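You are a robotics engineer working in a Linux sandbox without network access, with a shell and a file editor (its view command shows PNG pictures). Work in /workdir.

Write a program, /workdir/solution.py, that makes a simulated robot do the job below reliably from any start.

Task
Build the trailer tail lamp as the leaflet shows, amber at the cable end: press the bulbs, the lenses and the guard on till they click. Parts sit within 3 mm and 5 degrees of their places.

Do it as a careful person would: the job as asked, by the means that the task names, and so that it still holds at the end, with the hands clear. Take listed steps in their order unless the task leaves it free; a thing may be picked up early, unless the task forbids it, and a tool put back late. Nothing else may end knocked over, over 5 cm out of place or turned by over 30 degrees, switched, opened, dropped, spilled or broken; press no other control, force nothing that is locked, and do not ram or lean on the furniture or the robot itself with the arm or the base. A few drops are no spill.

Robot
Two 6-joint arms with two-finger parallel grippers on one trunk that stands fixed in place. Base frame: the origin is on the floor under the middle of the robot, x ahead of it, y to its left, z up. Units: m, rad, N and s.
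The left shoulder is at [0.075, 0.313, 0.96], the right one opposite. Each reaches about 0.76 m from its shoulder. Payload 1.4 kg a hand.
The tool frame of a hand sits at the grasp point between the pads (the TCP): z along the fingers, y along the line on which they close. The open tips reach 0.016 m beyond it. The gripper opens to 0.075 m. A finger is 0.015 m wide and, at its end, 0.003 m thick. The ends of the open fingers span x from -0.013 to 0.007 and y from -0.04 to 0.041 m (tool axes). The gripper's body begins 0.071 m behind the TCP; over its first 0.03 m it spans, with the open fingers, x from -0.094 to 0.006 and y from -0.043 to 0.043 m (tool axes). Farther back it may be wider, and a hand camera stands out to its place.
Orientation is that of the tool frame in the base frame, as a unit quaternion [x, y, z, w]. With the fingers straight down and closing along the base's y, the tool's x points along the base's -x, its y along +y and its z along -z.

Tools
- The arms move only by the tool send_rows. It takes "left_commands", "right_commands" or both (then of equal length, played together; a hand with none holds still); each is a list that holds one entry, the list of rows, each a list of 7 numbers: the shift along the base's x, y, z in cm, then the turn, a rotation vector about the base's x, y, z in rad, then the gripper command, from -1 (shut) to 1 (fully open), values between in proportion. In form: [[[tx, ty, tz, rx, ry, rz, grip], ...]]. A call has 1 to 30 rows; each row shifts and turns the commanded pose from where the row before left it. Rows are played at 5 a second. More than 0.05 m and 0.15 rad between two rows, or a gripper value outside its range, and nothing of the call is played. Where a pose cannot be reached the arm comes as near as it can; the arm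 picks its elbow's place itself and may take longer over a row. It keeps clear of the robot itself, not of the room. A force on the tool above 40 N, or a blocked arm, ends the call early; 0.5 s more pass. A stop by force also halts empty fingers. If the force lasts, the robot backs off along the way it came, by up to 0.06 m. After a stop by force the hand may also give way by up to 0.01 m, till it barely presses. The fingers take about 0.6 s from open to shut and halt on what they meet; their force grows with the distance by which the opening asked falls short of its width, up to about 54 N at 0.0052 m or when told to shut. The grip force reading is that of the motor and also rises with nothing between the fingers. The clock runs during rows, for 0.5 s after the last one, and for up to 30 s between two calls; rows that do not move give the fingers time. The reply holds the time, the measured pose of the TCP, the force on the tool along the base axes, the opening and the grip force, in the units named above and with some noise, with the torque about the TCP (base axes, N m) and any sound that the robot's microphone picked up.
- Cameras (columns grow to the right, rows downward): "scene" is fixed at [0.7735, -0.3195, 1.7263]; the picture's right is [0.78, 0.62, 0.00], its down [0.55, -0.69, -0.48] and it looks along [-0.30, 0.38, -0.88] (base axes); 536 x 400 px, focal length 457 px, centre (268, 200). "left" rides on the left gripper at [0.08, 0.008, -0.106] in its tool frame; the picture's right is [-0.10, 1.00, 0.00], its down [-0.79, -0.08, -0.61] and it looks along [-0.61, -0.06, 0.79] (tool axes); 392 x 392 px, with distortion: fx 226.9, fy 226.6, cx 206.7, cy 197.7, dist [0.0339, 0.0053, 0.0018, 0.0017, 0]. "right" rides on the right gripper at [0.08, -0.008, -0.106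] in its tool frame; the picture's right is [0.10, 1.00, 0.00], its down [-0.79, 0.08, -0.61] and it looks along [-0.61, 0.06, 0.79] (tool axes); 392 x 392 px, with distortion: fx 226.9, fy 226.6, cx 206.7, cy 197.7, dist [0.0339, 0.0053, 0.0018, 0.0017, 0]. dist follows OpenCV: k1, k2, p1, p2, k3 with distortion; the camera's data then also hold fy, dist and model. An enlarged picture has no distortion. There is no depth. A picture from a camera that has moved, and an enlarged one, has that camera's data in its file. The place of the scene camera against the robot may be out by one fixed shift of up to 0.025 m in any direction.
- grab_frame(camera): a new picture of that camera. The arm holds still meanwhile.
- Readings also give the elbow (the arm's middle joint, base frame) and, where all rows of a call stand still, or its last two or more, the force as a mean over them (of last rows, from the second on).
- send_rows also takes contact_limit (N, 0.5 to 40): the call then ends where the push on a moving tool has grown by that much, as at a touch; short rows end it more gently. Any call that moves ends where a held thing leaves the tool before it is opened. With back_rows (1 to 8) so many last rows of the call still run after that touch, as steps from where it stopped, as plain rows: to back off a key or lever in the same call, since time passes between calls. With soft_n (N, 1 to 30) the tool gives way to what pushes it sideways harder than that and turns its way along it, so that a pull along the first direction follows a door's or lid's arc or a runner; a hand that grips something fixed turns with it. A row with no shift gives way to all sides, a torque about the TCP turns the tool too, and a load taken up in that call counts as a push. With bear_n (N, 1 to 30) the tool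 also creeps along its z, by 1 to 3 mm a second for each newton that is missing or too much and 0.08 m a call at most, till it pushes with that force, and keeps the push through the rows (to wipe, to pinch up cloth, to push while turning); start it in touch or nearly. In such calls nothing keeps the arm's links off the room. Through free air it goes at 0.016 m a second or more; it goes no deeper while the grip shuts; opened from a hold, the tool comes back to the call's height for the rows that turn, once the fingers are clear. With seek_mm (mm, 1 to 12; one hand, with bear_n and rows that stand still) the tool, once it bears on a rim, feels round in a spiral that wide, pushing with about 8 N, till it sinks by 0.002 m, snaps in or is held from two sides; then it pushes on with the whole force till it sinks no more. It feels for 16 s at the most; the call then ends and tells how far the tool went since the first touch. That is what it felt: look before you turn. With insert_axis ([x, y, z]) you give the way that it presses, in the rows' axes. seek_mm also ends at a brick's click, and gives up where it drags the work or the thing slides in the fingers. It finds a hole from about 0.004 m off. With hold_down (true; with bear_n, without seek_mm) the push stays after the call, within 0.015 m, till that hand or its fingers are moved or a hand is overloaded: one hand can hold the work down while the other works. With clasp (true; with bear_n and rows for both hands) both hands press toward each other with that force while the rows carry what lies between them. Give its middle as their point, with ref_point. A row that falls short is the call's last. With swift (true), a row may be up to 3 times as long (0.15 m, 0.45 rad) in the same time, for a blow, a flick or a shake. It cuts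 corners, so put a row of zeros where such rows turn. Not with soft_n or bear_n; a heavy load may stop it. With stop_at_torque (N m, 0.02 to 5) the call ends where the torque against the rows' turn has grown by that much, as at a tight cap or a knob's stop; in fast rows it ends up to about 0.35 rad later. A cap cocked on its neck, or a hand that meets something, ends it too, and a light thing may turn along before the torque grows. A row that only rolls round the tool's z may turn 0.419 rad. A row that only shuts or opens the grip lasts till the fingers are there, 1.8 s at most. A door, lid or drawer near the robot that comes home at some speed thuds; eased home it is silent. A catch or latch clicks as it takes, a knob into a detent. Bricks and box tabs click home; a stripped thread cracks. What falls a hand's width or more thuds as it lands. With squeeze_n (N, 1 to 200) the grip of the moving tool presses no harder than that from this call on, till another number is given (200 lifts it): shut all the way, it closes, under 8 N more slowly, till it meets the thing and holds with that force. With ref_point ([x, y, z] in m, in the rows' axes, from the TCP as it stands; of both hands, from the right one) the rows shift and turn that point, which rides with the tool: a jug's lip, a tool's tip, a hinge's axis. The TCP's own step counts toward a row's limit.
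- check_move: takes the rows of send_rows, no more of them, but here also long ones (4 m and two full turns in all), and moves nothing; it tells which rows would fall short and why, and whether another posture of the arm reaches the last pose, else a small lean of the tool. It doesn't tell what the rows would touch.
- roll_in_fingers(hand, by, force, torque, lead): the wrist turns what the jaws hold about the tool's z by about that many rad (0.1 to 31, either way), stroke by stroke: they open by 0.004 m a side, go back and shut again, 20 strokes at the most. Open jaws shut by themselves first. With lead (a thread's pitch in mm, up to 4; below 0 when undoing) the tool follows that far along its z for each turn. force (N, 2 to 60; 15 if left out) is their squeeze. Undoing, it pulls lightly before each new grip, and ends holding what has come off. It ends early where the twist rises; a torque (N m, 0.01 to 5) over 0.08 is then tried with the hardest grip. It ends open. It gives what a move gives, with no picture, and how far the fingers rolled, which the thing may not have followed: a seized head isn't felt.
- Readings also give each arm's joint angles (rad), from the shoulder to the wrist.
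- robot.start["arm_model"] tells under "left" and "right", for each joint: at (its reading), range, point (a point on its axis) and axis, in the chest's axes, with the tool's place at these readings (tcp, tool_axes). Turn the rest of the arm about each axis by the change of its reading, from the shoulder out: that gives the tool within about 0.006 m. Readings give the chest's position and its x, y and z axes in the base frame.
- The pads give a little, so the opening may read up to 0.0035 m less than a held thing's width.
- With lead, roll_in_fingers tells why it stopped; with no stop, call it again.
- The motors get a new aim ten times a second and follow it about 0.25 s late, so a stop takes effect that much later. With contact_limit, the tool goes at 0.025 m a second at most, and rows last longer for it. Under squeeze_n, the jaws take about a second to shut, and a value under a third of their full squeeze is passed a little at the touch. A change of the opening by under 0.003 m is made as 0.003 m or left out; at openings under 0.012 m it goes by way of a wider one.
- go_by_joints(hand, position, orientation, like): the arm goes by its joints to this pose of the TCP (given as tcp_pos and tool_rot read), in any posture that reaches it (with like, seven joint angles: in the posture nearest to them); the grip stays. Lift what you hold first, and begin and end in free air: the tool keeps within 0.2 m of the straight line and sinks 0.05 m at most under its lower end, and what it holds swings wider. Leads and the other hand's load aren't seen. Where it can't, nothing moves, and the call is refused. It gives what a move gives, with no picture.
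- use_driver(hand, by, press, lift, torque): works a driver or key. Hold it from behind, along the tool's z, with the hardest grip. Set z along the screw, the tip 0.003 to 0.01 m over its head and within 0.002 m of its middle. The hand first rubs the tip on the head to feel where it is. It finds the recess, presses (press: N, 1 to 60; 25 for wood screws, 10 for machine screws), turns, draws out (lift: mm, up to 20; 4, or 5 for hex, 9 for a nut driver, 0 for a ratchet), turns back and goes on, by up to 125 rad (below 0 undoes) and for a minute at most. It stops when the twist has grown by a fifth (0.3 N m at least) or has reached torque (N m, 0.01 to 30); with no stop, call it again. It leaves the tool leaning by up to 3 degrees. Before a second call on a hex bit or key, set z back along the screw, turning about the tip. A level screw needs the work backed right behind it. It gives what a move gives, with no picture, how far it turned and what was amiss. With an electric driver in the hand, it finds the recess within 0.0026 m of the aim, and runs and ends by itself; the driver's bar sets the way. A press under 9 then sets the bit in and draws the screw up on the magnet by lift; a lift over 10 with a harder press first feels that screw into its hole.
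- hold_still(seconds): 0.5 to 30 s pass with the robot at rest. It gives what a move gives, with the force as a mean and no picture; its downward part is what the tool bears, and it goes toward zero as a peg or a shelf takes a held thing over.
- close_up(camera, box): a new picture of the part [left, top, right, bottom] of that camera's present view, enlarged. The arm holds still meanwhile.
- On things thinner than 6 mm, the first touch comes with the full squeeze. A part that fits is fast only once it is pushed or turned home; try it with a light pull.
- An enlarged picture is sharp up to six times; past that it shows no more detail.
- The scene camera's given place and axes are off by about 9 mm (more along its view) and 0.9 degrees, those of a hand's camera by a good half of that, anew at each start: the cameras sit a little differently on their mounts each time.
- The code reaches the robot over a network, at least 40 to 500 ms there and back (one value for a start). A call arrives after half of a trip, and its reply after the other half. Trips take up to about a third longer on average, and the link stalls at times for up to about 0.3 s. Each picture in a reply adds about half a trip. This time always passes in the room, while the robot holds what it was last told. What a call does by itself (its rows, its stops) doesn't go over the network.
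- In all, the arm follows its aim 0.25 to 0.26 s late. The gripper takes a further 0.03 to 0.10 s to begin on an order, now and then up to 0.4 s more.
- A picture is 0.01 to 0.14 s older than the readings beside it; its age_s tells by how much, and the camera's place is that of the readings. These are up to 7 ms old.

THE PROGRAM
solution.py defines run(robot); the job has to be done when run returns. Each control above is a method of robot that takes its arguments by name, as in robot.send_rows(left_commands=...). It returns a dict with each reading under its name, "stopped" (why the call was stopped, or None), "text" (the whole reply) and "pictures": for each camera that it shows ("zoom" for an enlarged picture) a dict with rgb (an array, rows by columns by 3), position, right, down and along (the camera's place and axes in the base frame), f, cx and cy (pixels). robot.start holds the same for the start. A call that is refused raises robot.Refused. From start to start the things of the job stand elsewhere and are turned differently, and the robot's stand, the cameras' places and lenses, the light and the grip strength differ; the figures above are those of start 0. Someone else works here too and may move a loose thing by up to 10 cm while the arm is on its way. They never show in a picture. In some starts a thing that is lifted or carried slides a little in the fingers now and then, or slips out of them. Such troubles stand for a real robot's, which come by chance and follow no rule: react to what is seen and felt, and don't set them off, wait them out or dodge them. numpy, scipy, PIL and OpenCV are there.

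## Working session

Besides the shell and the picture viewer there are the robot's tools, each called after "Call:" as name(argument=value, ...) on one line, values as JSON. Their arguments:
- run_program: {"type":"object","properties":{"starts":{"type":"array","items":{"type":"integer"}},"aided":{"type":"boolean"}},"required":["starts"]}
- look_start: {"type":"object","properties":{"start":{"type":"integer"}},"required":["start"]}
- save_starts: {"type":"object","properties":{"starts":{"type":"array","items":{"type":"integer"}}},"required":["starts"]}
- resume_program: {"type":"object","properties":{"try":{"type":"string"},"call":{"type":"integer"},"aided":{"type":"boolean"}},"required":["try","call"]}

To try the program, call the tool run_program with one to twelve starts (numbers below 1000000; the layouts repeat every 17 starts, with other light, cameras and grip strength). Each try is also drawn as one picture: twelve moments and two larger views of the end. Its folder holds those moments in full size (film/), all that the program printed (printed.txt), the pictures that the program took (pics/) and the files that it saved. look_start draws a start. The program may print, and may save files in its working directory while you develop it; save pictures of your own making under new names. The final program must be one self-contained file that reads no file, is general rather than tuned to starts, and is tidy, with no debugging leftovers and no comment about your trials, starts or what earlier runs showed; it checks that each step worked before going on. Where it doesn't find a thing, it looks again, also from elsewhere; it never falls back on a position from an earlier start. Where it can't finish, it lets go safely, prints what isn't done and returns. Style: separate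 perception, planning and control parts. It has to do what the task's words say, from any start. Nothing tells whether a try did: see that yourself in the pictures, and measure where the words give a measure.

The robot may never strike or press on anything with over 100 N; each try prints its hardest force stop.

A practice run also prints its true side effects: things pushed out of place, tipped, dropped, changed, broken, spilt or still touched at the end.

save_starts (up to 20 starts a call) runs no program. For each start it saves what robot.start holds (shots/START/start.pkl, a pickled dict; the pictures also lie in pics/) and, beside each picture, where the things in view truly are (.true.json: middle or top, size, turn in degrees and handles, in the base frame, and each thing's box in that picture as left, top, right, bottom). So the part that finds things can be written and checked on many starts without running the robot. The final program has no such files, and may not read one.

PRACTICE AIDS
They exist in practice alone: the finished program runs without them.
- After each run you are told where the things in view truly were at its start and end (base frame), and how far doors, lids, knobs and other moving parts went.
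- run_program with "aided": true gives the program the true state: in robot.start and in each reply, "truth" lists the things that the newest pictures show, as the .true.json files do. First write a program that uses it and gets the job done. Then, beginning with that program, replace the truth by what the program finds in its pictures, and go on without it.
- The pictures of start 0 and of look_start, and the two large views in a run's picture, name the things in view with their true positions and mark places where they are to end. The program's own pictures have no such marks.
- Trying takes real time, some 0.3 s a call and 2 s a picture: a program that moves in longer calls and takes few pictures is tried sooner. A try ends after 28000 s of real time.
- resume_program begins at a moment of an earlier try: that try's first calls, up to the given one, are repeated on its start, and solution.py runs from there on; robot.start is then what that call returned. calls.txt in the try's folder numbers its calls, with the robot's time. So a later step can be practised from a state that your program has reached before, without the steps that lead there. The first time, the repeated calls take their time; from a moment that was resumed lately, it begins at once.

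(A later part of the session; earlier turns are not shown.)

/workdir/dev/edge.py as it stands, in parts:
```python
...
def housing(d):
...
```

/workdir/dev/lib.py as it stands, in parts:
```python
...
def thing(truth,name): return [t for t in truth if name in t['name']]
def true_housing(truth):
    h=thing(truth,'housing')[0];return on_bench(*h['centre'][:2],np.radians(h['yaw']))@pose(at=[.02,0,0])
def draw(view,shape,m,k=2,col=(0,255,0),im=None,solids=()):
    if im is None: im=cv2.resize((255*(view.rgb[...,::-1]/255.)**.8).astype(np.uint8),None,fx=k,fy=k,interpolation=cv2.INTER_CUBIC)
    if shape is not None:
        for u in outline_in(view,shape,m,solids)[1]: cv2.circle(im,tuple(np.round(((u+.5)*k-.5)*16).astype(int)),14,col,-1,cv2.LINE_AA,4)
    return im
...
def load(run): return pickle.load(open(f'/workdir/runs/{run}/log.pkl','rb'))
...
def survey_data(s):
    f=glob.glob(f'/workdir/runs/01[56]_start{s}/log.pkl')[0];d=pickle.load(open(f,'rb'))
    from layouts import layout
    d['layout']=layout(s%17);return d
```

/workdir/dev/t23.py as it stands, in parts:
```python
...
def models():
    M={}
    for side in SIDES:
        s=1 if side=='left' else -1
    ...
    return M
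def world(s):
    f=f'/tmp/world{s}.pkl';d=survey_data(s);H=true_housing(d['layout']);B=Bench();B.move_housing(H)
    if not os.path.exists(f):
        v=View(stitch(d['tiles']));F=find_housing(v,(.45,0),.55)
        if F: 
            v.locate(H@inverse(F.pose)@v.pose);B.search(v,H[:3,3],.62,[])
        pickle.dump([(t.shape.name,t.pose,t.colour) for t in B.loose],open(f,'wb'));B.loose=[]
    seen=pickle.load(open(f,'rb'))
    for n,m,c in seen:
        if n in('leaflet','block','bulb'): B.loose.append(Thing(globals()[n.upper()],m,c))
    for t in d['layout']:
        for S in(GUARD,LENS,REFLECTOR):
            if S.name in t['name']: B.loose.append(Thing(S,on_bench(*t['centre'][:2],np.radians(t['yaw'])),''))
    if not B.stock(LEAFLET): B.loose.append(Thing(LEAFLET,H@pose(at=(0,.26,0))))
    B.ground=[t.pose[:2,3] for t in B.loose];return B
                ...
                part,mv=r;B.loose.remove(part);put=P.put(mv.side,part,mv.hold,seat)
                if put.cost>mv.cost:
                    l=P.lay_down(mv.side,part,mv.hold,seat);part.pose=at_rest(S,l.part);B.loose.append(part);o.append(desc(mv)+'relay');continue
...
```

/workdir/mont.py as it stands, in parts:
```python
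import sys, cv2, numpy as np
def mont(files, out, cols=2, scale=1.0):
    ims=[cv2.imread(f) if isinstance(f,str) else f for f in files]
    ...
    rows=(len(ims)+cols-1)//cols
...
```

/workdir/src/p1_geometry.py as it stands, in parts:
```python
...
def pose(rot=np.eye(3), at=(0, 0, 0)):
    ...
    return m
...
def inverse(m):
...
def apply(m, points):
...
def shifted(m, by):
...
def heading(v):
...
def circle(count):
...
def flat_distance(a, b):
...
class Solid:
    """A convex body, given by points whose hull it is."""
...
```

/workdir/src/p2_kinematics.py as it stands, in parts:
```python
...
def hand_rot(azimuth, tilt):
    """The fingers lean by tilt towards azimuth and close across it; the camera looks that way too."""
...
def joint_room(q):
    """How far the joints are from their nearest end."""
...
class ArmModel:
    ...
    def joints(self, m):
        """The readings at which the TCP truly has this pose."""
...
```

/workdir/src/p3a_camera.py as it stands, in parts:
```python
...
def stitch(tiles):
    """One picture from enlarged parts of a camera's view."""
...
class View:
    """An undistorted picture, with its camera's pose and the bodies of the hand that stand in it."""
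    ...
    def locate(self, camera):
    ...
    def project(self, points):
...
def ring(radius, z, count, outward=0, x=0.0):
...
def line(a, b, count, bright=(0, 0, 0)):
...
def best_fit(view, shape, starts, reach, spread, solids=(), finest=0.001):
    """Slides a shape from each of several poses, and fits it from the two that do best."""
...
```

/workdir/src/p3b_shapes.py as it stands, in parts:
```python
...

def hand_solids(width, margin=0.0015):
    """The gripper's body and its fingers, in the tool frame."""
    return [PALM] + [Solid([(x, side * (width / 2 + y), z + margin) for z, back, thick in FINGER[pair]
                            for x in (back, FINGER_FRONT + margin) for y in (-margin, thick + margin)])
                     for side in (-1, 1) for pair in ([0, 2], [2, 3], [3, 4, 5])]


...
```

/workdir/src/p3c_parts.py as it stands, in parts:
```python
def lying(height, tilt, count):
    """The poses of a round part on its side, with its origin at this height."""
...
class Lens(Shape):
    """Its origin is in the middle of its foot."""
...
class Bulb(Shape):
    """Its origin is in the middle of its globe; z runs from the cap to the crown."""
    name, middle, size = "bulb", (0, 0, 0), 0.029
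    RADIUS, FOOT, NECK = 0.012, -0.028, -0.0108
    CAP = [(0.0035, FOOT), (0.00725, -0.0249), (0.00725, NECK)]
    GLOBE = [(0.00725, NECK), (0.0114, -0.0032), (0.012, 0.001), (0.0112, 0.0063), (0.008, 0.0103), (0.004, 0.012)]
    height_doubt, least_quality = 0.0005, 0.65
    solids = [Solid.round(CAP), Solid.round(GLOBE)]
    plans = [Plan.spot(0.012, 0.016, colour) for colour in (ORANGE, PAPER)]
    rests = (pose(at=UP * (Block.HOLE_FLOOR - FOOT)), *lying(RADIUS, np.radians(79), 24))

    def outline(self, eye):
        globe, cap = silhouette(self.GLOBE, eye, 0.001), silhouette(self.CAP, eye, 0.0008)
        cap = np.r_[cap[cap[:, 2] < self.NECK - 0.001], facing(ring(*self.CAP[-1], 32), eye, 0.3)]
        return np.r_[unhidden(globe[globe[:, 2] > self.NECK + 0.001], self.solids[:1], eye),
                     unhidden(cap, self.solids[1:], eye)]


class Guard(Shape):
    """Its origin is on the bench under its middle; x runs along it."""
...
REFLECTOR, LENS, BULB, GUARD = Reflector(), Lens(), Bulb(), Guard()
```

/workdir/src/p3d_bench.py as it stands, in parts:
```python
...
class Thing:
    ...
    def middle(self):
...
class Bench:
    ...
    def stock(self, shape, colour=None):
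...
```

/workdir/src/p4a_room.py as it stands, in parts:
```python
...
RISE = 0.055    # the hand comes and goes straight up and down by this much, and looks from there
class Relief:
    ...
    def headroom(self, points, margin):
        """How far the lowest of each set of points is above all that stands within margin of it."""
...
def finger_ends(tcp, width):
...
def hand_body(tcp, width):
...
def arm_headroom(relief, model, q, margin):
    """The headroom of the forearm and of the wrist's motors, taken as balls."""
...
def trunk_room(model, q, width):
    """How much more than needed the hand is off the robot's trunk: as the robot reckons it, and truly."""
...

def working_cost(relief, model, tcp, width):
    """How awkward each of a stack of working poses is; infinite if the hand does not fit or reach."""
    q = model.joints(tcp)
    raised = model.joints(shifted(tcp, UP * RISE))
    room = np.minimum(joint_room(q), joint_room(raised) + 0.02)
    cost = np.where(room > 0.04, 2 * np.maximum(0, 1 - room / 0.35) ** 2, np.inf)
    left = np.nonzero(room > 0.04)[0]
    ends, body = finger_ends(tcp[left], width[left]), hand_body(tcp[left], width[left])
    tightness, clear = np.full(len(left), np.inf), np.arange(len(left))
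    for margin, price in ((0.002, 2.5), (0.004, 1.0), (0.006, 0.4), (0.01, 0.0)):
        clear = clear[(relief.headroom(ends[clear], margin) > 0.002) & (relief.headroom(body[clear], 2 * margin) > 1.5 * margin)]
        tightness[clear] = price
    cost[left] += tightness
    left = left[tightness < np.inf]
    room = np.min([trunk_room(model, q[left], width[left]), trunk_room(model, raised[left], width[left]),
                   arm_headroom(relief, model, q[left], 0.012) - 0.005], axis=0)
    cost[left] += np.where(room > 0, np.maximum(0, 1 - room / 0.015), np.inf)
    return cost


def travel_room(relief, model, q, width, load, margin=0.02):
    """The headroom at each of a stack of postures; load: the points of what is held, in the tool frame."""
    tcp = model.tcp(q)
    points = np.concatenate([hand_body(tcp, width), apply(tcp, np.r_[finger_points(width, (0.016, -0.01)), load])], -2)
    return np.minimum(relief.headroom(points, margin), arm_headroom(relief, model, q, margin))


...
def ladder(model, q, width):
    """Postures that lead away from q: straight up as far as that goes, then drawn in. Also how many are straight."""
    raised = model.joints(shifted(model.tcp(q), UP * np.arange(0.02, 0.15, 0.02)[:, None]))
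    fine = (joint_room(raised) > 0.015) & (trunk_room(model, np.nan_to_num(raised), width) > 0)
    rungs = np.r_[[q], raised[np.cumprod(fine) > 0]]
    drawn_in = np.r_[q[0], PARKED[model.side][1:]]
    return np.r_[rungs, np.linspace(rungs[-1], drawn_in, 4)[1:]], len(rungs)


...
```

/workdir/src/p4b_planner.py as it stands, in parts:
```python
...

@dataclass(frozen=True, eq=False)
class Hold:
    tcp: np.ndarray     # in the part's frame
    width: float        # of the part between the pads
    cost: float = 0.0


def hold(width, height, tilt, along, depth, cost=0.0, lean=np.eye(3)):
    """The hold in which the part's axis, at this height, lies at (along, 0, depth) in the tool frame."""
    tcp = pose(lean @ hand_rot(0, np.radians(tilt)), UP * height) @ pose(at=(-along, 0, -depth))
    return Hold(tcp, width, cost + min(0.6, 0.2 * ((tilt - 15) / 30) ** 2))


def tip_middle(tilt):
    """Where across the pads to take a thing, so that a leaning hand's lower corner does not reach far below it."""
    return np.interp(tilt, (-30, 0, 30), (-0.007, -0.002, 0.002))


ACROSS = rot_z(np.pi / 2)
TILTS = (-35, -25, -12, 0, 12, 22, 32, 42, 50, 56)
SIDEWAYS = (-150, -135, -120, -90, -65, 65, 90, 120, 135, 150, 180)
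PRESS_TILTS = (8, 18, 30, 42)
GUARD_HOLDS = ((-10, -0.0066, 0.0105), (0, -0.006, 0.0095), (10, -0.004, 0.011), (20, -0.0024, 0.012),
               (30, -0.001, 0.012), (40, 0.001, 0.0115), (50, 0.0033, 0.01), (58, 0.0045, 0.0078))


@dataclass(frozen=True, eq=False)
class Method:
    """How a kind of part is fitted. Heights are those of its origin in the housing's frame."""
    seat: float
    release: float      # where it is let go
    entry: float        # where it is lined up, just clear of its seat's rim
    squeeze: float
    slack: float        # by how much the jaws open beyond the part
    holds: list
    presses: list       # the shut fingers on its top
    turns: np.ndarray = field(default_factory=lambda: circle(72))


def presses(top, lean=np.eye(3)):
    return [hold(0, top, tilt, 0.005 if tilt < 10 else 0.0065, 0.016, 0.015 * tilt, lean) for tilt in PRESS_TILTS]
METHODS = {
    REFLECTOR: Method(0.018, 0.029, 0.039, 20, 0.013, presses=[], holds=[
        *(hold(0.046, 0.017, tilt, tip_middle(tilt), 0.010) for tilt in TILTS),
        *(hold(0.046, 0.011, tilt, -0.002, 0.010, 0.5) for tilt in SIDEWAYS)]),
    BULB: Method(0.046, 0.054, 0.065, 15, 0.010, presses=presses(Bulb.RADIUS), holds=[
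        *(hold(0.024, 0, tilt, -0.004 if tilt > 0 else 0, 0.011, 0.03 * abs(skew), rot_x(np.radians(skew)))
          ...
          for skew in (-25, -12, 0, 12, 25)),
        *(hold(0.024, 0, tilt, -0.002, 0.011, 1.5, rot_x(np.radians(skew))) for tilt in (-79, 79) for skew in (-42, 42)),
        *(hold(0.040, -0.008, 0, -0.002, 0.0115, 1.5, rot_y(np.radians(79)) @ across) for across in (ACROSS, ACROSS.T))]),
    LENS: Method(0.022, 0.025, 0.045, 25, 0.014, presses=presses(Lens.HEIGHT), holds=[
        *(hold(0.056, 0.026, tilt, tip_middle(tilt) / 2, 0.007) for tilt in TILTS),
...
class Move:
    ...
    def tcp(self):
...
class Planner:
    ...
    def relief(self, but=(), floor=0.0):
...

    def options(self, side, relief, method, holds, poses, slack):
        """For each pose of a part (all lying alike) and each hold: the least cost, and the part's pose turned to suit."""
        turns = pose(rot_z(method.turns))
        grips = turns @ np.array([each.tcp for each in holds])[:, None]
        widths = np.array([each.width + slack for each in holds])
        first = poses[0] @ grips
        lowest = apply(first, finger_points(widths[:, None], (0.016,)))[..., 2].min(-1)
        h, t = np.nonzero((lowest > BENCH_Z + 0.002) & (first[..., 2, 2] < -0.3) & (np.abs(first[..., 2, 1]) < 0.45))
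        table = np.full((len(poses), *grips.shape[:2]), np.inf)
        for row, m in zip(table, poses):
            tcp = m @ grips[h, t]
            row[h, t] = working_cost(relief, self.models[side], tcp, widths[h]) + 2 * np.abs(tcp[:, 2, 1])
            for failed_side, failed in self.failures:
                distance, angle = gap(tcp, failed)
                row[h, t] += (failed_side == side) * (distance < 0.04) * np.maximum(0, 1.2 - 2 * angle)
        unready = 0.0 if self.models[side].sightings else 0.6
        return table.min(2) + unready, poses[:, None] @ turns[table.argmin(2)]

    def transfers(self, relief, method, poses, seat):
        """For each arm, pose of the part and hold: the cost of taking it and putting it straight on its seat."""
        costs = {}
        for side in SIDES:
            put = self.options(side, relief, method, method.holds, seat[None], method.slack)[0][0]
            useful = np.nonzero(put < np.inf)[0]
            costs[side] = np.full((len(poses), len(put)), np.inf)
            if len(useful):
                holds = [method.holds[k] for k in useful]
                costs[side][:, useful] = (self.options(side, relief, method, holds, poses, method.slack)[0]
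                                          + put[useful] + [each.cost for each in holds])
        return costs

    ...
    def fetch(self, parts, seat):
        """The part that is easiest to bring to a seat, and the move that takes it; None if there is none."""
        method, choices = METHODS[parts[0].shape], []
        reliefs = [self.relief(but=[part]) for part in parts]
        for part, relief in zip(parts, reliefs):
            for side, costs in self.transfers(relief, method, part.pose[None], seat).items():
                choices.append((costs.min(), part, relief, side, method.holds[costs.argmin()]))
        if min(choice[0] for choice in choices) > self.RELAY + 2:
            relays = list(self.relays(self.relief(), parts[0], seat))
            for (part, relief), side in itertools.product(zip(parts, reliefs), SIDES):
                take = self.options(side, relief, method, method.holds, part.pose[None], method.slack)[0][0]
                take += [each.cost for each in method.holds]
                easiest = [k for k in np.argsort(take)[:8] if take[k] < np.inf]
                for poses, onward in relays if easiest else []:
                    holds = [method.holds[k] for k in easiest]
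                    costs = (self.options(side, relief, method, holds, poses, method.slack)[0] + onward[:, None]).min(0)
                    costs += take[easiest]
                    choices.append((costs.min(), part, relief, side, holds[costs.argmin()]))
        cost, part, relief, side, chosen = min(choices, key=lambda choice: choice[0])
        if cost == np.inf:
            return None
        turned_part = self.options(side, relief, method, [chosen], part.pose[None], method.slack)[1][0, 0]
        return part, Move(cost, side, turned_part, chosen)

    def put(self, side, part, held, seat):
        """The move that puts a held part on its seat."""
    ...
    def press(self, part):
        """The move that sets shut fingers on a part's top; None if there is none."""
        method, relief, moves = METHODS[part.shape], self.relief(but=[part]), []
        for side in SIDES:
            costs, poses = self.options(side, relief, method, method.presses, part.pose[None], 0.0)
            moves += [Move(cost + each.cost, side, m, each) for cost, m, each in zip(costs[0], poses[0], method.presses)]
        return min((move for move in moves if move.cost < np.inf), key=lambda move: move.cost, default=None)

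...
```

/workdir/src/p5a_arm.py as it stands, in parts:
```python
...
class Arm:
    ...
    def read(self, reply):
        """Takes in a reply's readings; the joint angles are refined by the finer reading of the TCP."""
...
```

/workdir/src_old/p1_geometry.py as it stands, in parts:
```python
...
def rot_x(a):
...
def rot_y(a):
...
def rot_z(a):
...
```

```bash
cd /workdir; python3 - <<'E'
p='src/p4a_room.py';s=open(p).read()
old=s[s.index('def working_cost('):s.index('def travel_room(')]
s=s.replace(old,'''def lifted(model, tcp, height):
    """The pose this high on the way up from a working pose. Close to the trunk, that way bends away from it."""
    slant = np.interp(apply(inverse(model.foot), tcp)[..., 0] if tcp.ndim == 1 else (inverse(model.foot) @ tcp)[..., 0, 3], (0.205, 0.23), (0.8, 0))
    return shifted(tcp, np.multiply.outer(height, UP) + np.multiply.outer(slant * np.maximum(0, height - 0.012), (1, 0, 0)))


def working_cost(relief, model, tcp, width):
    """How awkward each of a stack of working poses is; infinite if the hand does not fit or reach."""
    midway = lifted(model, tcp, 0.025)
    q, raised = model.joints(tcp), model.joints(lifted(model, tcp, RISE))
    room = np.minimum(joint_room(q), joint_room(raised) + 0.02)
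    swerve = np.abs((midway - tcp)[:, 0, 3] * tcp[:, 0, 1])
    cost = np.where((room > 0.04) & (swerve < 0.006), 2 * np.maximum(0, 1 - room / 0.35) ** 2 + 200 * swerve, np.inf)
    left = np.nonzero(cost < np.inf)[0]
    ends, body = finger_ends(tcp[left], width[left]), hand_body(tcp[left], width[left])
    tightness, clear = np.full(len(left), np.inf), np.arange(len(left))
    for margin, price in ((0.002, 2.5), (0.004, 1.0), (0.006, 0.4), (0.01, 0.0)):
        clear = clear[(relief.headroom(ends[clear], margin) > 0.002) & (relief.headroom(body[clear], 2 * margin) > 1.5 * margin)]
        tightness[clear] = price
    cost[left] += tightness
    left = left[tightness < np.inf]
    room = np.min([*(trunk_room(model, each, width[left]) for each in (q[left], model.joints(midway[left]), raised[left])),
                   arm_headroom(relief, model, q[left], 0.012) - 0.005], axis=0)
    fits = (room > 0) & (relief.headroom(finger_ends(midway[left], width[left]), 0.002) > 0.002)
    cost[left] += np.where(fits, np.maximum(0, 1 - room / 0.015), np.inf)
    return cost


''')
s=s.replace("np.interp(apply(inverse(model.foot), tcp)[..., 0] if tcp.ndim == 1 else (inverse(model.foot) @ tcp)[..., 0, 3], (0.205","np.interp((inverse(model.foot) @ tcp)[..., 0, 3], (0.205")
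s=s.replace("raised = model.joints(shifted(model.tcp(q), UP * np.arange(0.02, 0.15, 0.02)[:, None]))","raised = model.joints(lifted(model, model.tcp(q), np.arange(0.02, 0.15, 0.02)))")
open(p,'w').write(s)
p='src/p4b_planner.py';s=open(p).read()
old=s[s.index("        *(hold(0.024, 0, tilt, -0.002, 0.011, 1.5"):s.index("    LENS: Method")]
s=s.replace(old,'''        *(hold(0.024, 0, tilt, -0.002, 0.012, 1.5, rot_x(np.radians(skew)))
          for tilt in (-110, -79, -50, 50, 79, 110) for skew in (-42, 42)),
        *(hold(0.040, -0.008, tilt, tip_middle(tilt), 0.0115, 1.5, rot_y(np.radians(79)) @ across)
          for tilt in (-32, -15, 0, 20, 40) for across in (ACROSS, ACROSS.T))]),
''')
open(p,'w').write(s)
E
cat > dev/t24.py <<'E'
from t23 import *
s=int(sys.argv[1]);B=world(s);P=Planner(B,models());p=np.array(list(map(float,sys.argv[2:4])))
part=min(B.loose,key=lambda t:flat_distance(t.pose[:3,3],p));M=METHODS[part.shape];R=P.relief([part]);print(part.shape.name,part.pose[:3,3],part.pose[:3,2])
if B.stock(BLOCK): print('in block',(inverse(B.stock(BLOCK)[0].pose)@part.pose)[:3,2:].T,'in housing',(inverse(B.housing.pose)@part.pose)[:3,2:].T)
for side in SIDES:
    m=P.models[side];T=(part.pose@pose(rot_z(M.turns))@np.array([h.tcp for h in M.holds])[:,None]).reshape(-1,4,4);w=np.repeat([h.width+M.slack for h in M.holds],len(M.turns));k=np.repeat(np.arange(len(M.holds)),len(M.turns))
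    q=m.joints(T);r=m.joints(lifted(m,T,RISE));md=m.joints(lifted(m,T,.025))
    C=dict(room=joint_room(q)-.04,rroom=joint_room(r)-.02,ends=R.headroom(finger_ends(T,w),.002)-.002,body=R.headroom(hand_body(T,w),.004)-.003,trunk=trunk_room(m,np.nan_to_num(q),w),mtrunk=trunk_room(m,np.nan_to_num(md),w),rtrunk=trunk_room(m,np.nan_to_num(r),w),arm=arm_headroom(R,m,np.nan_to_num(q),.012)-.005,swerve=.006-np.abs((lifted(m,T,.025)-T)[:,0,3]*T[:,0,1]))
    S=np.array([v*(.05 if 'room' in n else 1) for n,v in C.items()]).T;best=np.argsort(np.maximum(0,-S).sum(1)-.01*S.min(1))[:5]
    for b in best: print(side,k[b],'w%.0f tilt%.0f az%.0f'%(w[b]*1000,np.degrees(np.arcsin(-T[b,2,0])),np.degrees(heading(-T[b,:3,0]))),' '.join('%s %.1f'%(n,v[b]*1000) for n,v in C.items()))
E
cd dev; export OMP_NUM_THREADS=1; for a in "24 .19 -.33" "33 .2 .09" "29 .18 .16" "32 .18 .06" "32 .57 -.12" "18 .19 -.22" "17 .37 .02" "19 .79 -.14"; do echo == $a; python3 t24.py $a | awk 'NR<=4 || (NR>=8 && NR<=9)'; done
```

```text
== 24 .19 -.33
reflector [ 0.186 -0.332  0.74 ] [0. 0. 1.]
left 9 w59 tilt56 az-123 room 432.3 rroom 138.3 ends 7.5 body -0.4 trunk -26.0 mtrunk -21.5 rtrunk -0.1 arm 100.7 swerve -2.7
left 9 w59 tilt56 az-118 room 569.4 rroom 388.3 ends 7.5 body -0.4 trunk -26.0 mtrunk -23.1 rtrunk -0.6 arm 100.7 swerve -3.2
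left 9 w59 tilt56 az-113 room 671.2 rroom 534.6 ends 7.5 body -0.4 trunk -26.0 mtrunk -24.5 rtrunk -0.7 arm 100.7 swerve -3.6
right 0 w59 tilt-35 az-3 room 649.7 rroom 398.2 ends 6.6 body 15.4 trunk 4.4 mtrunk -1.2 rtrunk 17.8 arm 13.7 swerve 5.5
right 0 w59 tilt-35 az7 room 664.4 rroom 410.6 ends 6.6 body 15.4 trunk 2.4 mtrunk -2.9 rtrunk 15.6 arm 14.0 swerve 4.7
== 33 .2 .09
reflector [0.196 0.088 0.74 ] [0. 0. 1.]
in block [[-0.     -0.      1.    ]
 [ 0.2062  0.0143  0.    ]] in housing [[ 0.      0.      1.    ]
 [-0.1613 -0.1285  0.    ]]
left 1 w59 tilt-25 az-15 room 610.1 rroom 385.4 ends 6.7 body 0.5 trunk 3.6 mtrunk 3.9 rtrunk 22.0 arm 48.1 swerve 3.3
left 1 w59 tilt-25 az0 room 703.0 rroom 465.4 ends 6.7 body 0.5 trunk 7.4 mtrunk 10.6 rtrunk 29.9 arm 51.0 swerve 6.0
== 29 .18 .16
bulb [0.1799 0.1568 0.752 ] [-0.5891  0.7852  0.1908]
in block [[ 0.9729 -0.1306  0.1908]
 [ 0.2124 -0.0215  0.012 ]] in housing [[-0.9791  0.0705  0.1908]
 [-0.2091 -0.1127  0.012 ]]
left 98 w34 tilt-21 az-9 room 640.6 rroom 694.2 ends -3.3 body -2.3 trunk -11.8 mtrunk -1.4 rtrunk 17.6 arm 21.9 swerve 5.5
left 9 w34 tilt-21 az-29 room 806.2 rroom 555.3 ends -2.3 body -6.3 trunk -7.2 mtrunk -3.8 rtrunk 12.2 arm 49.0 swerve 1.6
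== 32 .18 .06
bulb [0.1837 0.0578 0.752 ] [ 0.049  -0.9804  0.1908]
in block [[-0.7228  0.6641  0.1908]
 [ 0.1943  0.0435  0.012 ]] in housing [[-0.6159  0.7643  0.1908]
 [ 0.1539  0.1439  0.012 ]]
left 112 w50 tilt-25 az-2 room 729.5 rroom 495.1 ends -0.7 body -6.5 trunk -2.7 mtrunk 7.4 rtrunk 20.8 arm 46.8 swerve 5.7
left 114 w50 tilt-24 az-6 room 740.0 rroom 505.2 ends -2.7 body -8.7 trunk -1.9 mtrunk 8.0 rtrunk 21.8 arm 47.3 swerve 5.1
== 32 .57 -.12
bulb [ 0.5668 -0.1233  0.752 ] [ 0.4235 -0.8856  0.1908]
in block [[-0.9231  0.3338  0.1908]
 [-0.2057 -0.0963  0.012 ]] in housing [[-0.8632  0.4675  0.1908]
 [-0.2625  0.0652  0.012 ]]
left 95 w34 tilt0 az71 room 155.4 rroom 175.4 ends -5.2 body 11.1 trunk 252.8 mtrunk 254.5 rtrunk 259.1 arm 68.8 swerve 6.0
left 95 w34 tilt4 az72 room 168.9 rroom 188.9 ends -6.5 body 11.5 trunk 246.0 mtrunk 246.7 rtrunk 250.5 arm 64.2 swerve 6.0
== 18 .19 -.22
bulb [ 0.1937 -0.2193  0.752 ] [-0.8361 -0.5143  0.1908]
in block [[-0.514   0.8363  0.1908]
 [ 0.0585  0.0713  0.012 ]] in housing [[ 0.5143 -0.8361  0.1908]
 [-0.0607 -0.1863  0.012 ]]
left 1 w34 tilt-28 az15 room 578.4 rroom 391.0 ends -4.6 body -5.7 trunk 4.3 mtrunk 11.8 rtrunk 27.0 arm 56.6 swerve 2.3
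left 2 w34 tilt-31 az28 room 340.6 rroom 429.0 ends -4.3 body -6.4 trunk 0.1 mtrunk 7.1 rtrunk 24.1 arm 61.9 swerve 0.3
== 17 .37 .02
bulb [0.3669 0.0222 0.752 ] [ 0.331  -0.9242  0.1908]
in block [[-0.8906  0.4128  0.1908]
 [-0.0141  0.0399  0.012 ]] in housing [[ 0.9016 -0.3882  0.1908]
 [ 0.016  -0.143   0.012 ]]
left 102 w34 tilt-31 az-107 room 402.0 rroom 292.6 ends -4.1 body 9.8 trunk 78.9 mtrunk 78.7 rtrunk 78.7 arm 69.5 swerve 6.0
left 101 w34 tilt9 az-14 room 363.4 rroom 236.9 ends -4.3 body 34.1 trunk 40.5 mtrunk 42.1 rtrunk 54.1 arm 96.5 swerve 6.0
== 19 .79 -.14
lens [ 0.792 -0.136  0.74 ] [0. 0. 1.]
in block [[-0.      0.      1.    ]
 [-0.3253 -0.2479 -0.    ]] in housing [[0.     0.     1.    ]
 [0.3416 0.0779 0.    ]]
left 9 w70 tilt56 az-39 room -1040.0 rroom -1020.0 ends 14.0 body 6.1 trunk 489.6 mtrunk 489.6 rtrunk 489.6 arm 553.5 swerve 6.0
left 9 w70 tilt56 az-34 room -1040.0 rroom -1020.0 ends 14.0 body 6.1 trunk 489.6 mtrunk 489.6 rtrunk 489.6 arm 553.5 swerve 6.0
```

```bash
cd /workdir/dev; export OMP_NUM_THREADS=1; cat > t25.py <<'E'
from lib import *
ims=[]
for s in (27,28,32,19):
    d=survey_data(s);v=View(stitch(d['tiles']));H=true_housing(d['layout'])
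    F=best_fit(v,HOUSING,H@pose(rot_z(np.linspace(-.04,.04,3))),.05,[.03,.03,.02,.02,.02,.1]);v.locate(H@inverse(F.pose)@v.pose)
    im=draw(v,None,None,k=1)
    for b,c in zip(TRUNK,((0,255,0),(0,0,255))):
        for p,q in itertools.combinations(b.points,2):
            if (p!=q).sum()==1: cv2.line(im,*[tuple(v.project(x).astype(int)) for x in(p,q)],c,1)
    c=v.project(np.array([.1,0,.85])).astype(int);x0=np.clip(c[0]-500,0,600);y0=np.clip(c[1]-380,0,434);ims.append(im[y0:y0+760,x0:x0+1000])
mont(ims,'/tmp/o.png',2)
E
python3 t25.py; grep -h -i -E "meet|check" ../runs/009_start9/printed.txt ../runs/010_start9/printed.txt | cut -c1-220 | head -12
```

```text
   sight 0.79 481 [-0.4  3.8 -0.2]   sight 0.76 444 [ 2.1  0.2 -0.1]   sight 0.81 464 [ 1.4 -0.3 -1.2]   sight 0.82 499 [-0.4  0.7  0.2]   sight 0.92 466 [ 0.1 -0.1 -0. ]   sight 0.81 424 [ 0.   0.7 -0.5]   sight 0.78 34
   sight 0.86 445 [-0.3  0.3  0.6]      TEXT 20 ['right hand out of reach, approached as far as the arm can: row 1 (row 1: the arm would meet the other arm; short by 0.008 m and 0.122 rad)'] ['right hand out of reach, ap
```

View /tmp/o.png

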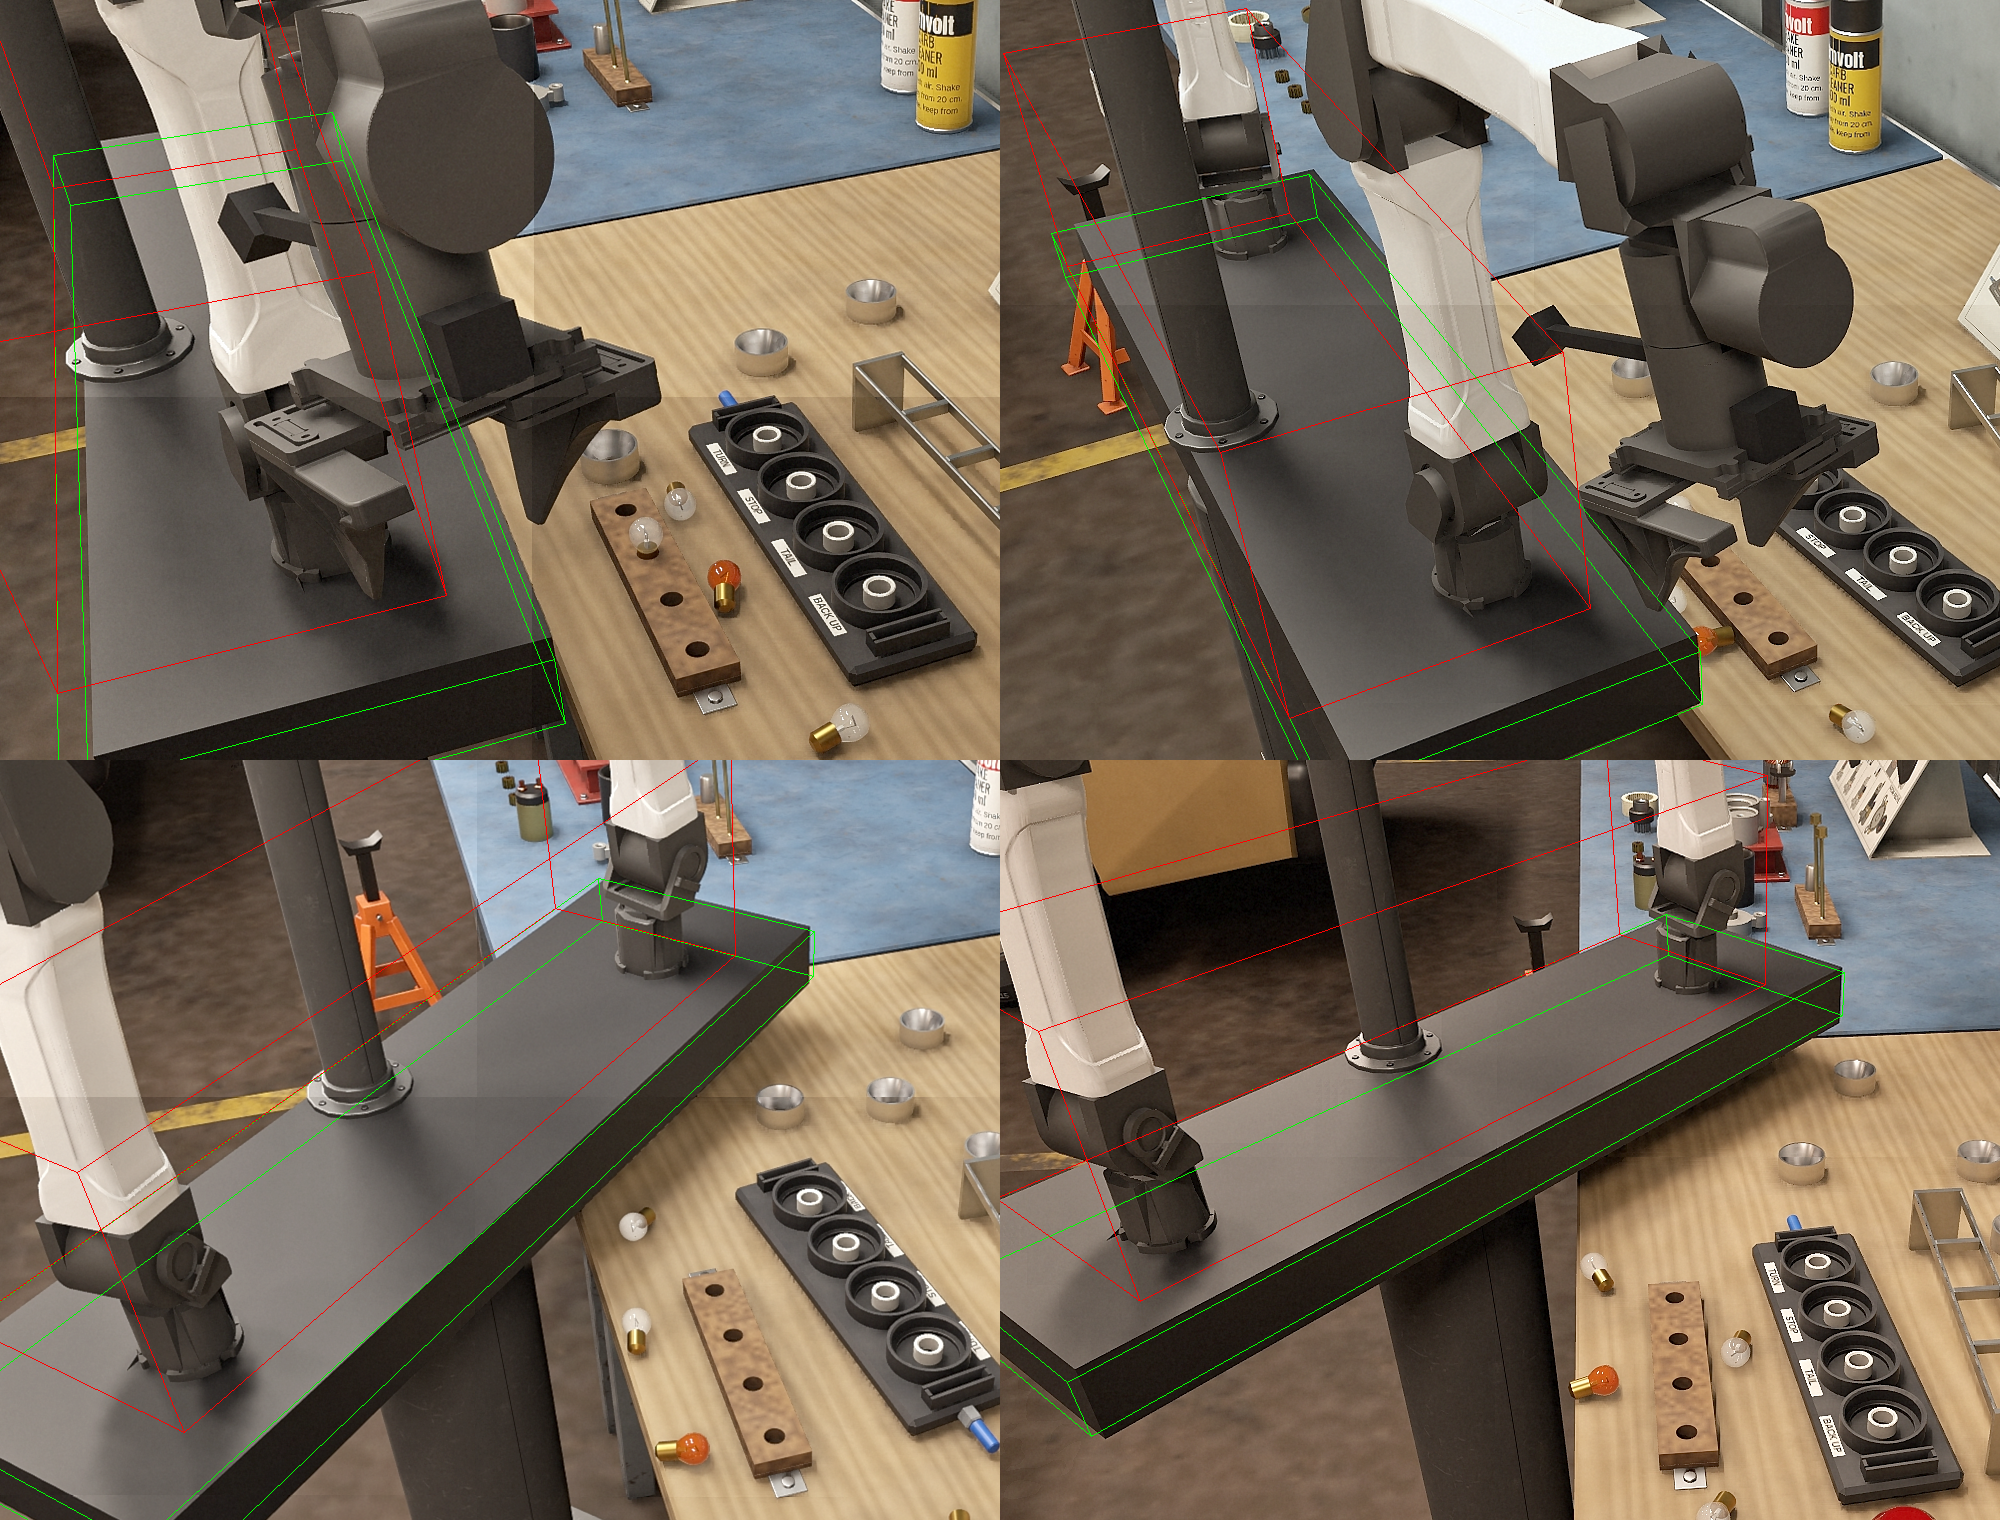

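```bash
cd /workdir; python3 - <<'E'
p='src/p3b_shapes.py';s=open(p).read()
old=s[s.index('TRUNK = '):s.index('\n\n\ndef hand_solids')]
s=s.replace(old,'''TRUNK = [Solid.box((-0.08, 0.16), (-0.44, 0.44), (0.8, 0.85)), Solid.box((-0.08, 0.01), (-0.035, 0.035), (0.85, 1.6)),
         *(Solid.box((x - 0.04, x + 0.04), (y - 0.04, y + 0.04), (0.85, 1.0)) for x, y, _ in ARM_FOOT.values())]''')
open(p,'w').write(s)
E
cd dev; export OMP_NUM_THREADS=1; python3 - <<'E'
from t23 import *
m=models()['right']
for tilt in (50,56,59,61,63,66,70,75,80):
  for z in (.775,.785):
    d=np.arange(.6,.8,.001);T=pose(hand_rot(0,np.radians(tilt)),np.c_[.06+d,0*d-.3,z+0*d]);q=m.joints(T)
    print(tilt,z,d[joint_room(q)>.04].max(),d[joint_room(q)>0].max(),d[np.isfinite(q[:,2])].max(),q[joint_room(q)>.04][-1],'body %.3f'%(hand_body(T[0],.07)[:,2].min()-.74))
import json
d=pickle.load(open('/workdir/shots/2/start.pkl','rb'));print([j['range'] for j in d['arm_model']['right']['joints']] if 'joints' in d['arm_model']['right'] else d['arm_model']['right'])
E
```

```text
50 0.775 0.6900000000000001 0.6910000000000001 0.6920000000000001 [ 0.      1.478   0.4176  0.3734 -0.      0.    ] body 0.030
50 0.785 0.6900000000000001 0.6910000000000001 0.6910000000000001 [ 0.      1.462   0.4105  0.3964 -0.      0.    ] body 0.040
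56 0.775 0.7090000000000001 0.7100000000000001 0.7100000000000001 [ 0.      1.5199  0.4006  0.2437 -0.      0.    ] body 0.013
56 0.785 0.7090000000000001 0.7100000000000001 0.7100000000000001 [ 0.      1.4964  0.409   0.2588 -0.      0.    ] body 0.023
59 0.775 0.7170000000000001 0.7180000000000001 0.7190000000000001 [ 0.      1.5301  0.4171  0.1646 -0.      0.    ] body 0.005
59 0.785 0.7180000000000001 0.7180000000000001 0.7190000000000001 [ 0.      1.5256  0.3864  0.1998 -0.      0.    ] body 0.015
61 0.775 0.7220000000000001 0.7230000000000001 0.7240000000000001 [ 0.      1.5389  0.4251  0.113  -0.      0.    ] body -0.000
61 0.785 0.7230000000000001 0.7240000000000001 0.7240000000000001 [ 0.      1.5306  0.4021  0.1442 -0.      0.    ] body 0.010
63 0.775 0.7270000000000001 0.7280000000000001 0.7290000000000001 [ 0.      1.5549  0.4191  0.0681 -0.      0.    ] body -0.006
63 0.785 0.7280000000000001 0.7290000000000001 0.7290000000000001 [ 0.      1.5438  0.4016  0.0966 -0.      0.    ] body 0.004
66 0.775 0.7340000000000001 0.7350000000000001 0.7350000000000001 [ 0.      1.5828  0.4031  0.0037 -0.      0.    ] body -0.014
66 0.785 0.7350000000000001 0.7350000000000001 0.7360000000000001 [ 0.      1.5675  0.3944  0.0278 -0.      0.    ] body -0.004
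70 0.775 0.7420000000000001 0.7420000000000001 0.7430000000000001 [ 0.      1.6206  0.3832 -0.0839 -0.      0.    ] body -0.025
70 0.785 0.7430000000000001 0.7430000000000001 0.7440000000000001 [ 0.      1.5984  0.3886 -0.0672 -0.      0.    ] body -0.015
75 0.775 0.7490000000000001 0.7500000000000001 0.7500000000000001 [ 0.      1.6491  0.4006 -0.2171 -0.      0.    ] body -0.037
75 0.785 0.7500000000000001 0.7510000000000001 0.7520000000000001 [ 0.      1.6191  0.4222 -0.2086 -0.      0.    ] body -0.027
80 0.775 0.7540000000000001 0.7540000000000001 0.7550000000000001 [ 0.      1.6928  0.3904 -0.3379 -0.      0.    ] body -0.050
80 0.785 0.7560000000000001 0.7560000000000001 0.7570000000000001 [ 0.      1.6761  0.384  -0.3148 -0.      0.    ] body -0.040
{'at': [0.54018, 0.26651, 0.0, 1.59733, 1.26798, 1.56102, 0.53582], 'range': [[-2.58309, 3.01942], [-1.53589, 2.05949], [0.0, 0.0], [0.03491, 3.05433], [-1.53589, 1.53589], [0.03491, 3.10669], [-2.05949, 2.05949]], 'point': [[0.06, -0.3, -0.0409], [0.0771, -0.2897, 0.0], [0.0771, -0.2897, 0.0], [0.1368, -0.2539, 0.2547], [0.3528, -0.1244, 0.2414], [0.3873, -0.1037, 0.1678], [0.3535, -0.1236, 0.1321]], 'axis': [[0.0, 0.0, 1.0], [-0.5143, 0.8576, 0.0], [0.0, 0.0, 0.0], [-0.5143, 0.8576, 0.0], [-0.5143, 0.8576, 0.0], [-0.8576, -0.5142, -0.0098], [0.0034, 0.0134, -0.9999]], 'slides': [False, False, False, False, False, False, False], 'tcp': [0.31, -0.122, 0.0009], 'tool_axes': [[-1.0, -0.0044, -0.0035], [-0.0045, 0.9999, 0.0134], [0.0034, 0.0134, -0.9999]]}
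```

```bash
cd /workdir; python3 - <<'E'
p='src/p4b_planner.py';s=open(p).read()
old=s[s.index('@dataclass(frozen=True, eq=False)\nclass Hold'):s.index('@dataclass\nclass Move')]
new='''@dataclass(frozen=True, eq=False)
class Hold:
    tcp: np.ndarray     # in the part's frame
    width: float        # of the part between the pads
    opening: float      # of the jaws, as they come and go
    cost: float = 0.0


def hold(span, height, tilt, along, depth, cost=0.0, lean=np.eye(3)):
    """The hold in which the part's axis, at this height, lies at (along, 0, depth) in the tool frame."""
    tcp = pose(lean @ hand_rot(0, np.radians(tilt)), UP * height) @ pose(at=(-along, 0, -depth))
    return Hold(tcp, *span, cost + min(0.6, 0.2 * ((tilt - 15) / 30) ** 2))


def tip_middle(tilt):
    """Where across the pads to take a thing, so that a leaning hand's lower corner does not reach far below it."""
    return np.interp(tilt, (-30, 0, 30), (-0.007, -0.002, 0.002))


def presses(top, lean=np.eye(3)):
    return [hold((0, 0), top, tilt, 0.005 if tilt < 10 else 0.0065, 0.016, 0.015 * tilt, lean) for tilt in (8, 18, 30, 42)]


def clears_cap(bulb_hold):
    """Whether the open fingers pass by a bulb's cap."""
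    cap = np.concatenate([ring(Bulb.CAP[1][0], z, 16)[:, :3] for z in np.linspace(Bulb.CAP[1][1], Bulb.NECK, 8)])
    x, y, z = apply(inverse(bulb_hold.tcp), cap).T
    beside = (z < FINGER[0, 0]) & (x < FINGER_FRONT) & (x > np.interp(-z, -FINGER[:, 0], FINGER[:, 1]))
    return (np.abs(y[beside]) < bulb_hold.opening / 2 - 0.001).all()


def bulb_holds():
    """Holds on the globe. The steep ones take a lying bulb at one lean of the hand and stand it up at the other."""
    return [hold((0.024, 0.034), 0, tilt, -0.004 if tilt > 0 else 0, 0.011, 0.03 * abs(skew), rot_x(np.radians(skew)))
            for tilt in (-35, -31, -27, -12, 0, 15, 30, 45, 50, 55, 62) for skew in (-22, -11, 0, 11, 22)]


def lying_bulb_holds():
    """Holds for a bulb that lies in a tight place: askew, at the pads' edge, with little slack, or from end to end."""
    for tilt, along in itertools.product((-30, -20, -10, 5, 25, 45), (-0.008, -0.003, 0.003)):
        sine, cosine = np.sin(np.radians(tilt)), np.cos(np.radians(tilt))
        depth = FINGER[0, 0] - (0.0085 - max((FINGER_FRONT - along) * sine, (FINGER[0, 1] - along) * sine)) / cosine
        cost = 0.5 * (along != -0.003)
        for azimuth in np.radians((0, 180)) if depth < 0.0135 else ():
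            for skew, (opening, narrow) in itertools.product((0, -12, 12, -24, 24, -34, 34, -43, 43), ((0.034, 0), (0.03, 0.8))):
                lean = rot_y(Bulb.LEAN) @ rot_z(azimuth + np.radians(skew))
                yield hold((0.024, opening), 0, tilt, along, depth, cost + narrow + 0.03 * abs(skew), lean)
            yield hold((0.04, 0.048), -0.008, tilt, along, depth - 0.002, 1.5 + 2 * cost, rot_y(Bulb.LEAN) @ rot_z(azimuth) @ ACROSS)


ACROSS = rot_z(np.pi / 2)
TILTS = (-35, -28, -20, -10, 0, 12, 22, 32, 42, 50, 56)
SIDEWAYS = (-150, -135, -120, -90, -65, 65, 90, 120, 135, 150, 180)
# The guard is taken by its middle crossbar, with the fingers midway between its rails.
GUARD_HOLDS = ((-10, -0.0066, 0.0105), (0, -0.006, 0.0095), (10, -0.004, 0.011), (20, -0.0024, 0.012),
               (30, -0.001, 0.012), (40, 0.001, 0.0115), (50, 0.0033, 0.01), (58, 0.0045, 0.0078))
# A lens at the end of the arm's reach is taken by the very tips, short of its middle.
FAR_LENS_HOLDS = ((0.036, 59, -0.004, 0.008, 0.5), (0.041, 61, -0.005, 0.01, 1), (0.0475, 64, -0.0065, 0.013, 2),
                  (0.0475, 64, -0.008, 0.0165, 3), (0.0475, 64, -0.0095, 0.02, 4), (0.0475, 64, -0.011, 0.023, 5))


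@dataclass(frozen=True, eq=False)
class Method:
    """How a kind of part is fitted. Heights are those of its origin in the housing's frame."""
    seat: float
    release: float      # where it is let go
    entry: float        # where it is lined up, just clear of its seat's rim
    squeeze: float
    holds: list
    spare_holds: list   # only good for laying it down elsewhere
    presses: list       # the shut fingers on its top
    turns: np.ndarray   # about its own axis, that make no difference


METHODS = {
    REFLECTOR: Method(0.018, 0.029, 0.039, 20, [hold((0.046, 0.059), 0.017, tilt, tip_middle(tilt), 0.01) for tilt in TILTS],
                      [hold((0.046, 0.059), 0.011, tilt, -0.002, 0.01) for tilt in SIDEWAYS], [], circle(72)),
    BULB: Method(0.046, 0.054, 0.065, 15, list(filter(clears_cap, bulb_holds())),
                 list(filter(clears_cap, lying_bulb_holds())), presses(Bulb.RADIUS), circle(72)),
    LENS: Method(0.022, 0.025, 0.045, 25, [hold((0.056, 0.07), 0.026, tilt, tip_middle(tilt) / 2, 0.007) for tilt in TILTS],
                 [hold((0.056, 0.07), 0.02, tilt, -0.002, 0.007) for tilt in SIDEWAYS]
                 + [hold((0.054, 0.07), *far) for far in FAR_LENS_HOLDS], presses(Lens.HEIGHT), circle(72)),
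    GUARD: Method(0.018, 0.02, 0.038, 40, [hold((0.006, 0.024), 0.057, *place, lean=ACROSS) for place in GUARD_HOLDS],
                  [], presses(Guard.HEIGHT, ACROSS), circle(2))}


'''
s=s.replace(old,new)
s=s.replace('holds, poses, slack):','holds, poses):').replace('[each.width + slack for each in holds]','[each.opening for each in holds]').replace(', method.slack)',')').replace('part.pose[None], 0.0)','part.pose[None])')
old=s[s.index('                take = self.options('):s.index('        cost, part, relief, side, chosen')]
s=s.replace(old,'''                holds = method.holds + method.spare_holds
                take = self.options(side, relief, method, holds, part.pose[None])[0][0] + [each.cost for each in holds]
                easiest = [k for k in np.argsort(take)[:8] if take[k] < np.inf]
                holds = [holds[k] for k in easiest]
                for poses, onward in relays if holds else []:
                    costs = (self.options(side, relief, method, holds, poses)[0] + onward[:, None]).min(0) + take[easiest]
                    choices.append((costs.min(), part, relief, side, holds[costs.argmin()]))
''')
open(p,'w').write(s)
p='src/p3c_parts.py';s=open(p).read()
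s=s.replace('RADIUS, FOOT, NECK = 0.012, -0.028, -0.0108','RADIUS, FOOT, NECK, LEAN = 0.012, -0.028, -0.0108, np.radians(79)').replace('lying(RADIUS, np.radians(79), 24)','lying(RADIUS, LEAN, 24)')
open(p,'w').write(s)
p='dev/t24.py';s=open(p).read()
s=s.replace('for h in M.holds','for h in HH').replace('len(M.holds)','len(HH)').replace('h.width+M.slack','h.opening').replace('for side in SIDES:','HH=M.holds+M.spare_holds\nfor side in sys.argv[4:] or SIDES:')
open(p,'w').write(s)
p='dev/t23.py';s=open(p).read()
s=s.replace('if put.cost>mv.cost:','if put.cost>mv.cost or mv.hold in M.spare_holds:').replace("B.loose.append(Thing(globals()[n.upper()],m,c))","B.loose.append(Thing(globals()[n.upper()],m,c)) if n!='bulb' or min(flat_distance(m[:3,3],t['centre']) for t in thing(d['layout'],n))<.02 else 0")
open(p,'w').write(s)
E
cd dev; export OMP_NUM_THREADS=1; (python3 t23.py 17 18 19 22 24 25 > /tmp/r.txt 2>&1 &) ; python3 t23.py 29 30 31 32 33; sleep 10; cat /tmp/r.txt; python3 -c "
from lib import *
print(len(METHODS[BULB].holds),len(METHODS[BULB].spare_holds))"
```

```text
12 |R l0.0(t12) l0.0(t12) l0.0(t12) l0.1(t32) |B l0.9(t47) l5.9(t-4)relay l0.4(t-23) NONE[array([0.18, 0.16])] |L r0.4(t22) r0.4(t22) r0.7(t50) r6.2(t59)relay r0.2(t0) |G l0.0(t9) 7s
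13 |R l0.1(t32) r0.1(t32) l0.3(t50) l3.6(t50)relay r0.1(t32) |B r0.5(t47) l0.8(t-23) r6.6(t4)relay r0.4(t-23) |L r0.1(t0) r0.1(t0) r0.1(t0) r1.2(t42) |G r3.1(t40)relay r0.0(t9) 4s
14 |R l0.0(t12) l0.0(t12) l0.0(t12) l1.0(t-35) |B l0.8(t-23) r0.7(t47) l2.4(t-23) |L r0.5(t32) r0.6(t42) r1.7(t50) l8.3(t59)relay l0.5(t32) |G l0.0(t20) 4s
15 |R l0.0(t12) l0.0(t12) l0.0(t22) l0.3(t-19) |B r1.5(t-23) l3.5(t-10)relay l0.3(t-28) l6.1(t45)relay l0.3(t-28) NONE[array([0.18, 0.06])] |L r0.4(t22) r0.5(t32) r0.6(t42) r1.3(t50) |G l0.0(t20) 7s
16 |R l0.0(t12) l0.0(t12) l0.3(t-19) r0.8(t-9) |B l4.0(t4)relay l0.3(t-28) r4.0(t24)relay r0.3(t-28) l5.0(t-9)relay l0.3(t-28) r7.2(t-10)relay r0.3(t-28) |L r0.5(t32) r0.6(t42) r1.3(t50) r1.4(t50) |G l0.0(t9) 9s
0 |R l0.0(t12) l0.0(t12) l0.0(t12) l0.2(t42) |B l0.6(t-33) l4.0(t25)relay l0.3(t-28) l4.3(t-9)relay l0.3(t-28) l6.4(t-9)relay l0.3(t-28) |L r0.7(t50) r1.2(t42) r6.1(t59)relay l0.1(t0) r7.1(t59)relay r1.2(t42) |G l0.0(t20) 12s
1 |R r0.0(t12) r0.1(t32) r0.1(t32) r0.2(t42) |B r4.2(t-19)relay r0.3(t-28) r4.7(t-10)relay r0.3(t-28) r5.0(t-20)relay r0.3(t-28) r6.0(t1)relay r0.3(t-28) |L r0.1(t0) r0.1(t0) r0.1(t0) r0.3(t0) |G r0.0(t9) 11s
2 |R l0.0(t12) l0.0(t12) l0.0(t22) l3.5(t-19)relay l0.1(t32) |B r0.4(t-23) r0.9(t-23) l3.9(t-19)relay l0.3(t-28) r5.3(t25)relay r0.3(t-28) |L r0.7(t50) r1.1(t32) l8.7(t61)relay l0.4(t22) r13.4(t63)relay r0.4(t22) |G l1.4(t-9) 10s
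5 |R r0.0(t12) r0.0(t12) r0.1(t32) r0.2(t42) |B r0.7(t-28) r3.5(t4)relay r0.3(t-28) r4.2(t3)relay r0.3(t-28) r5.1(t25)relay r0.3(t-28) |L r0.1(t0) r0.1(t0) r0.1(t0) r1.1(t32) |G r0.0(t20) 7s
7 |R r0.0(t12) r0.0(t22) r0.3(t50) r1.5(t-27) |B |L r0.1(t0) r0.4(t22) r1.1(t32) r1.2(t42) |G r0.0(t9) 2s
55 364
```

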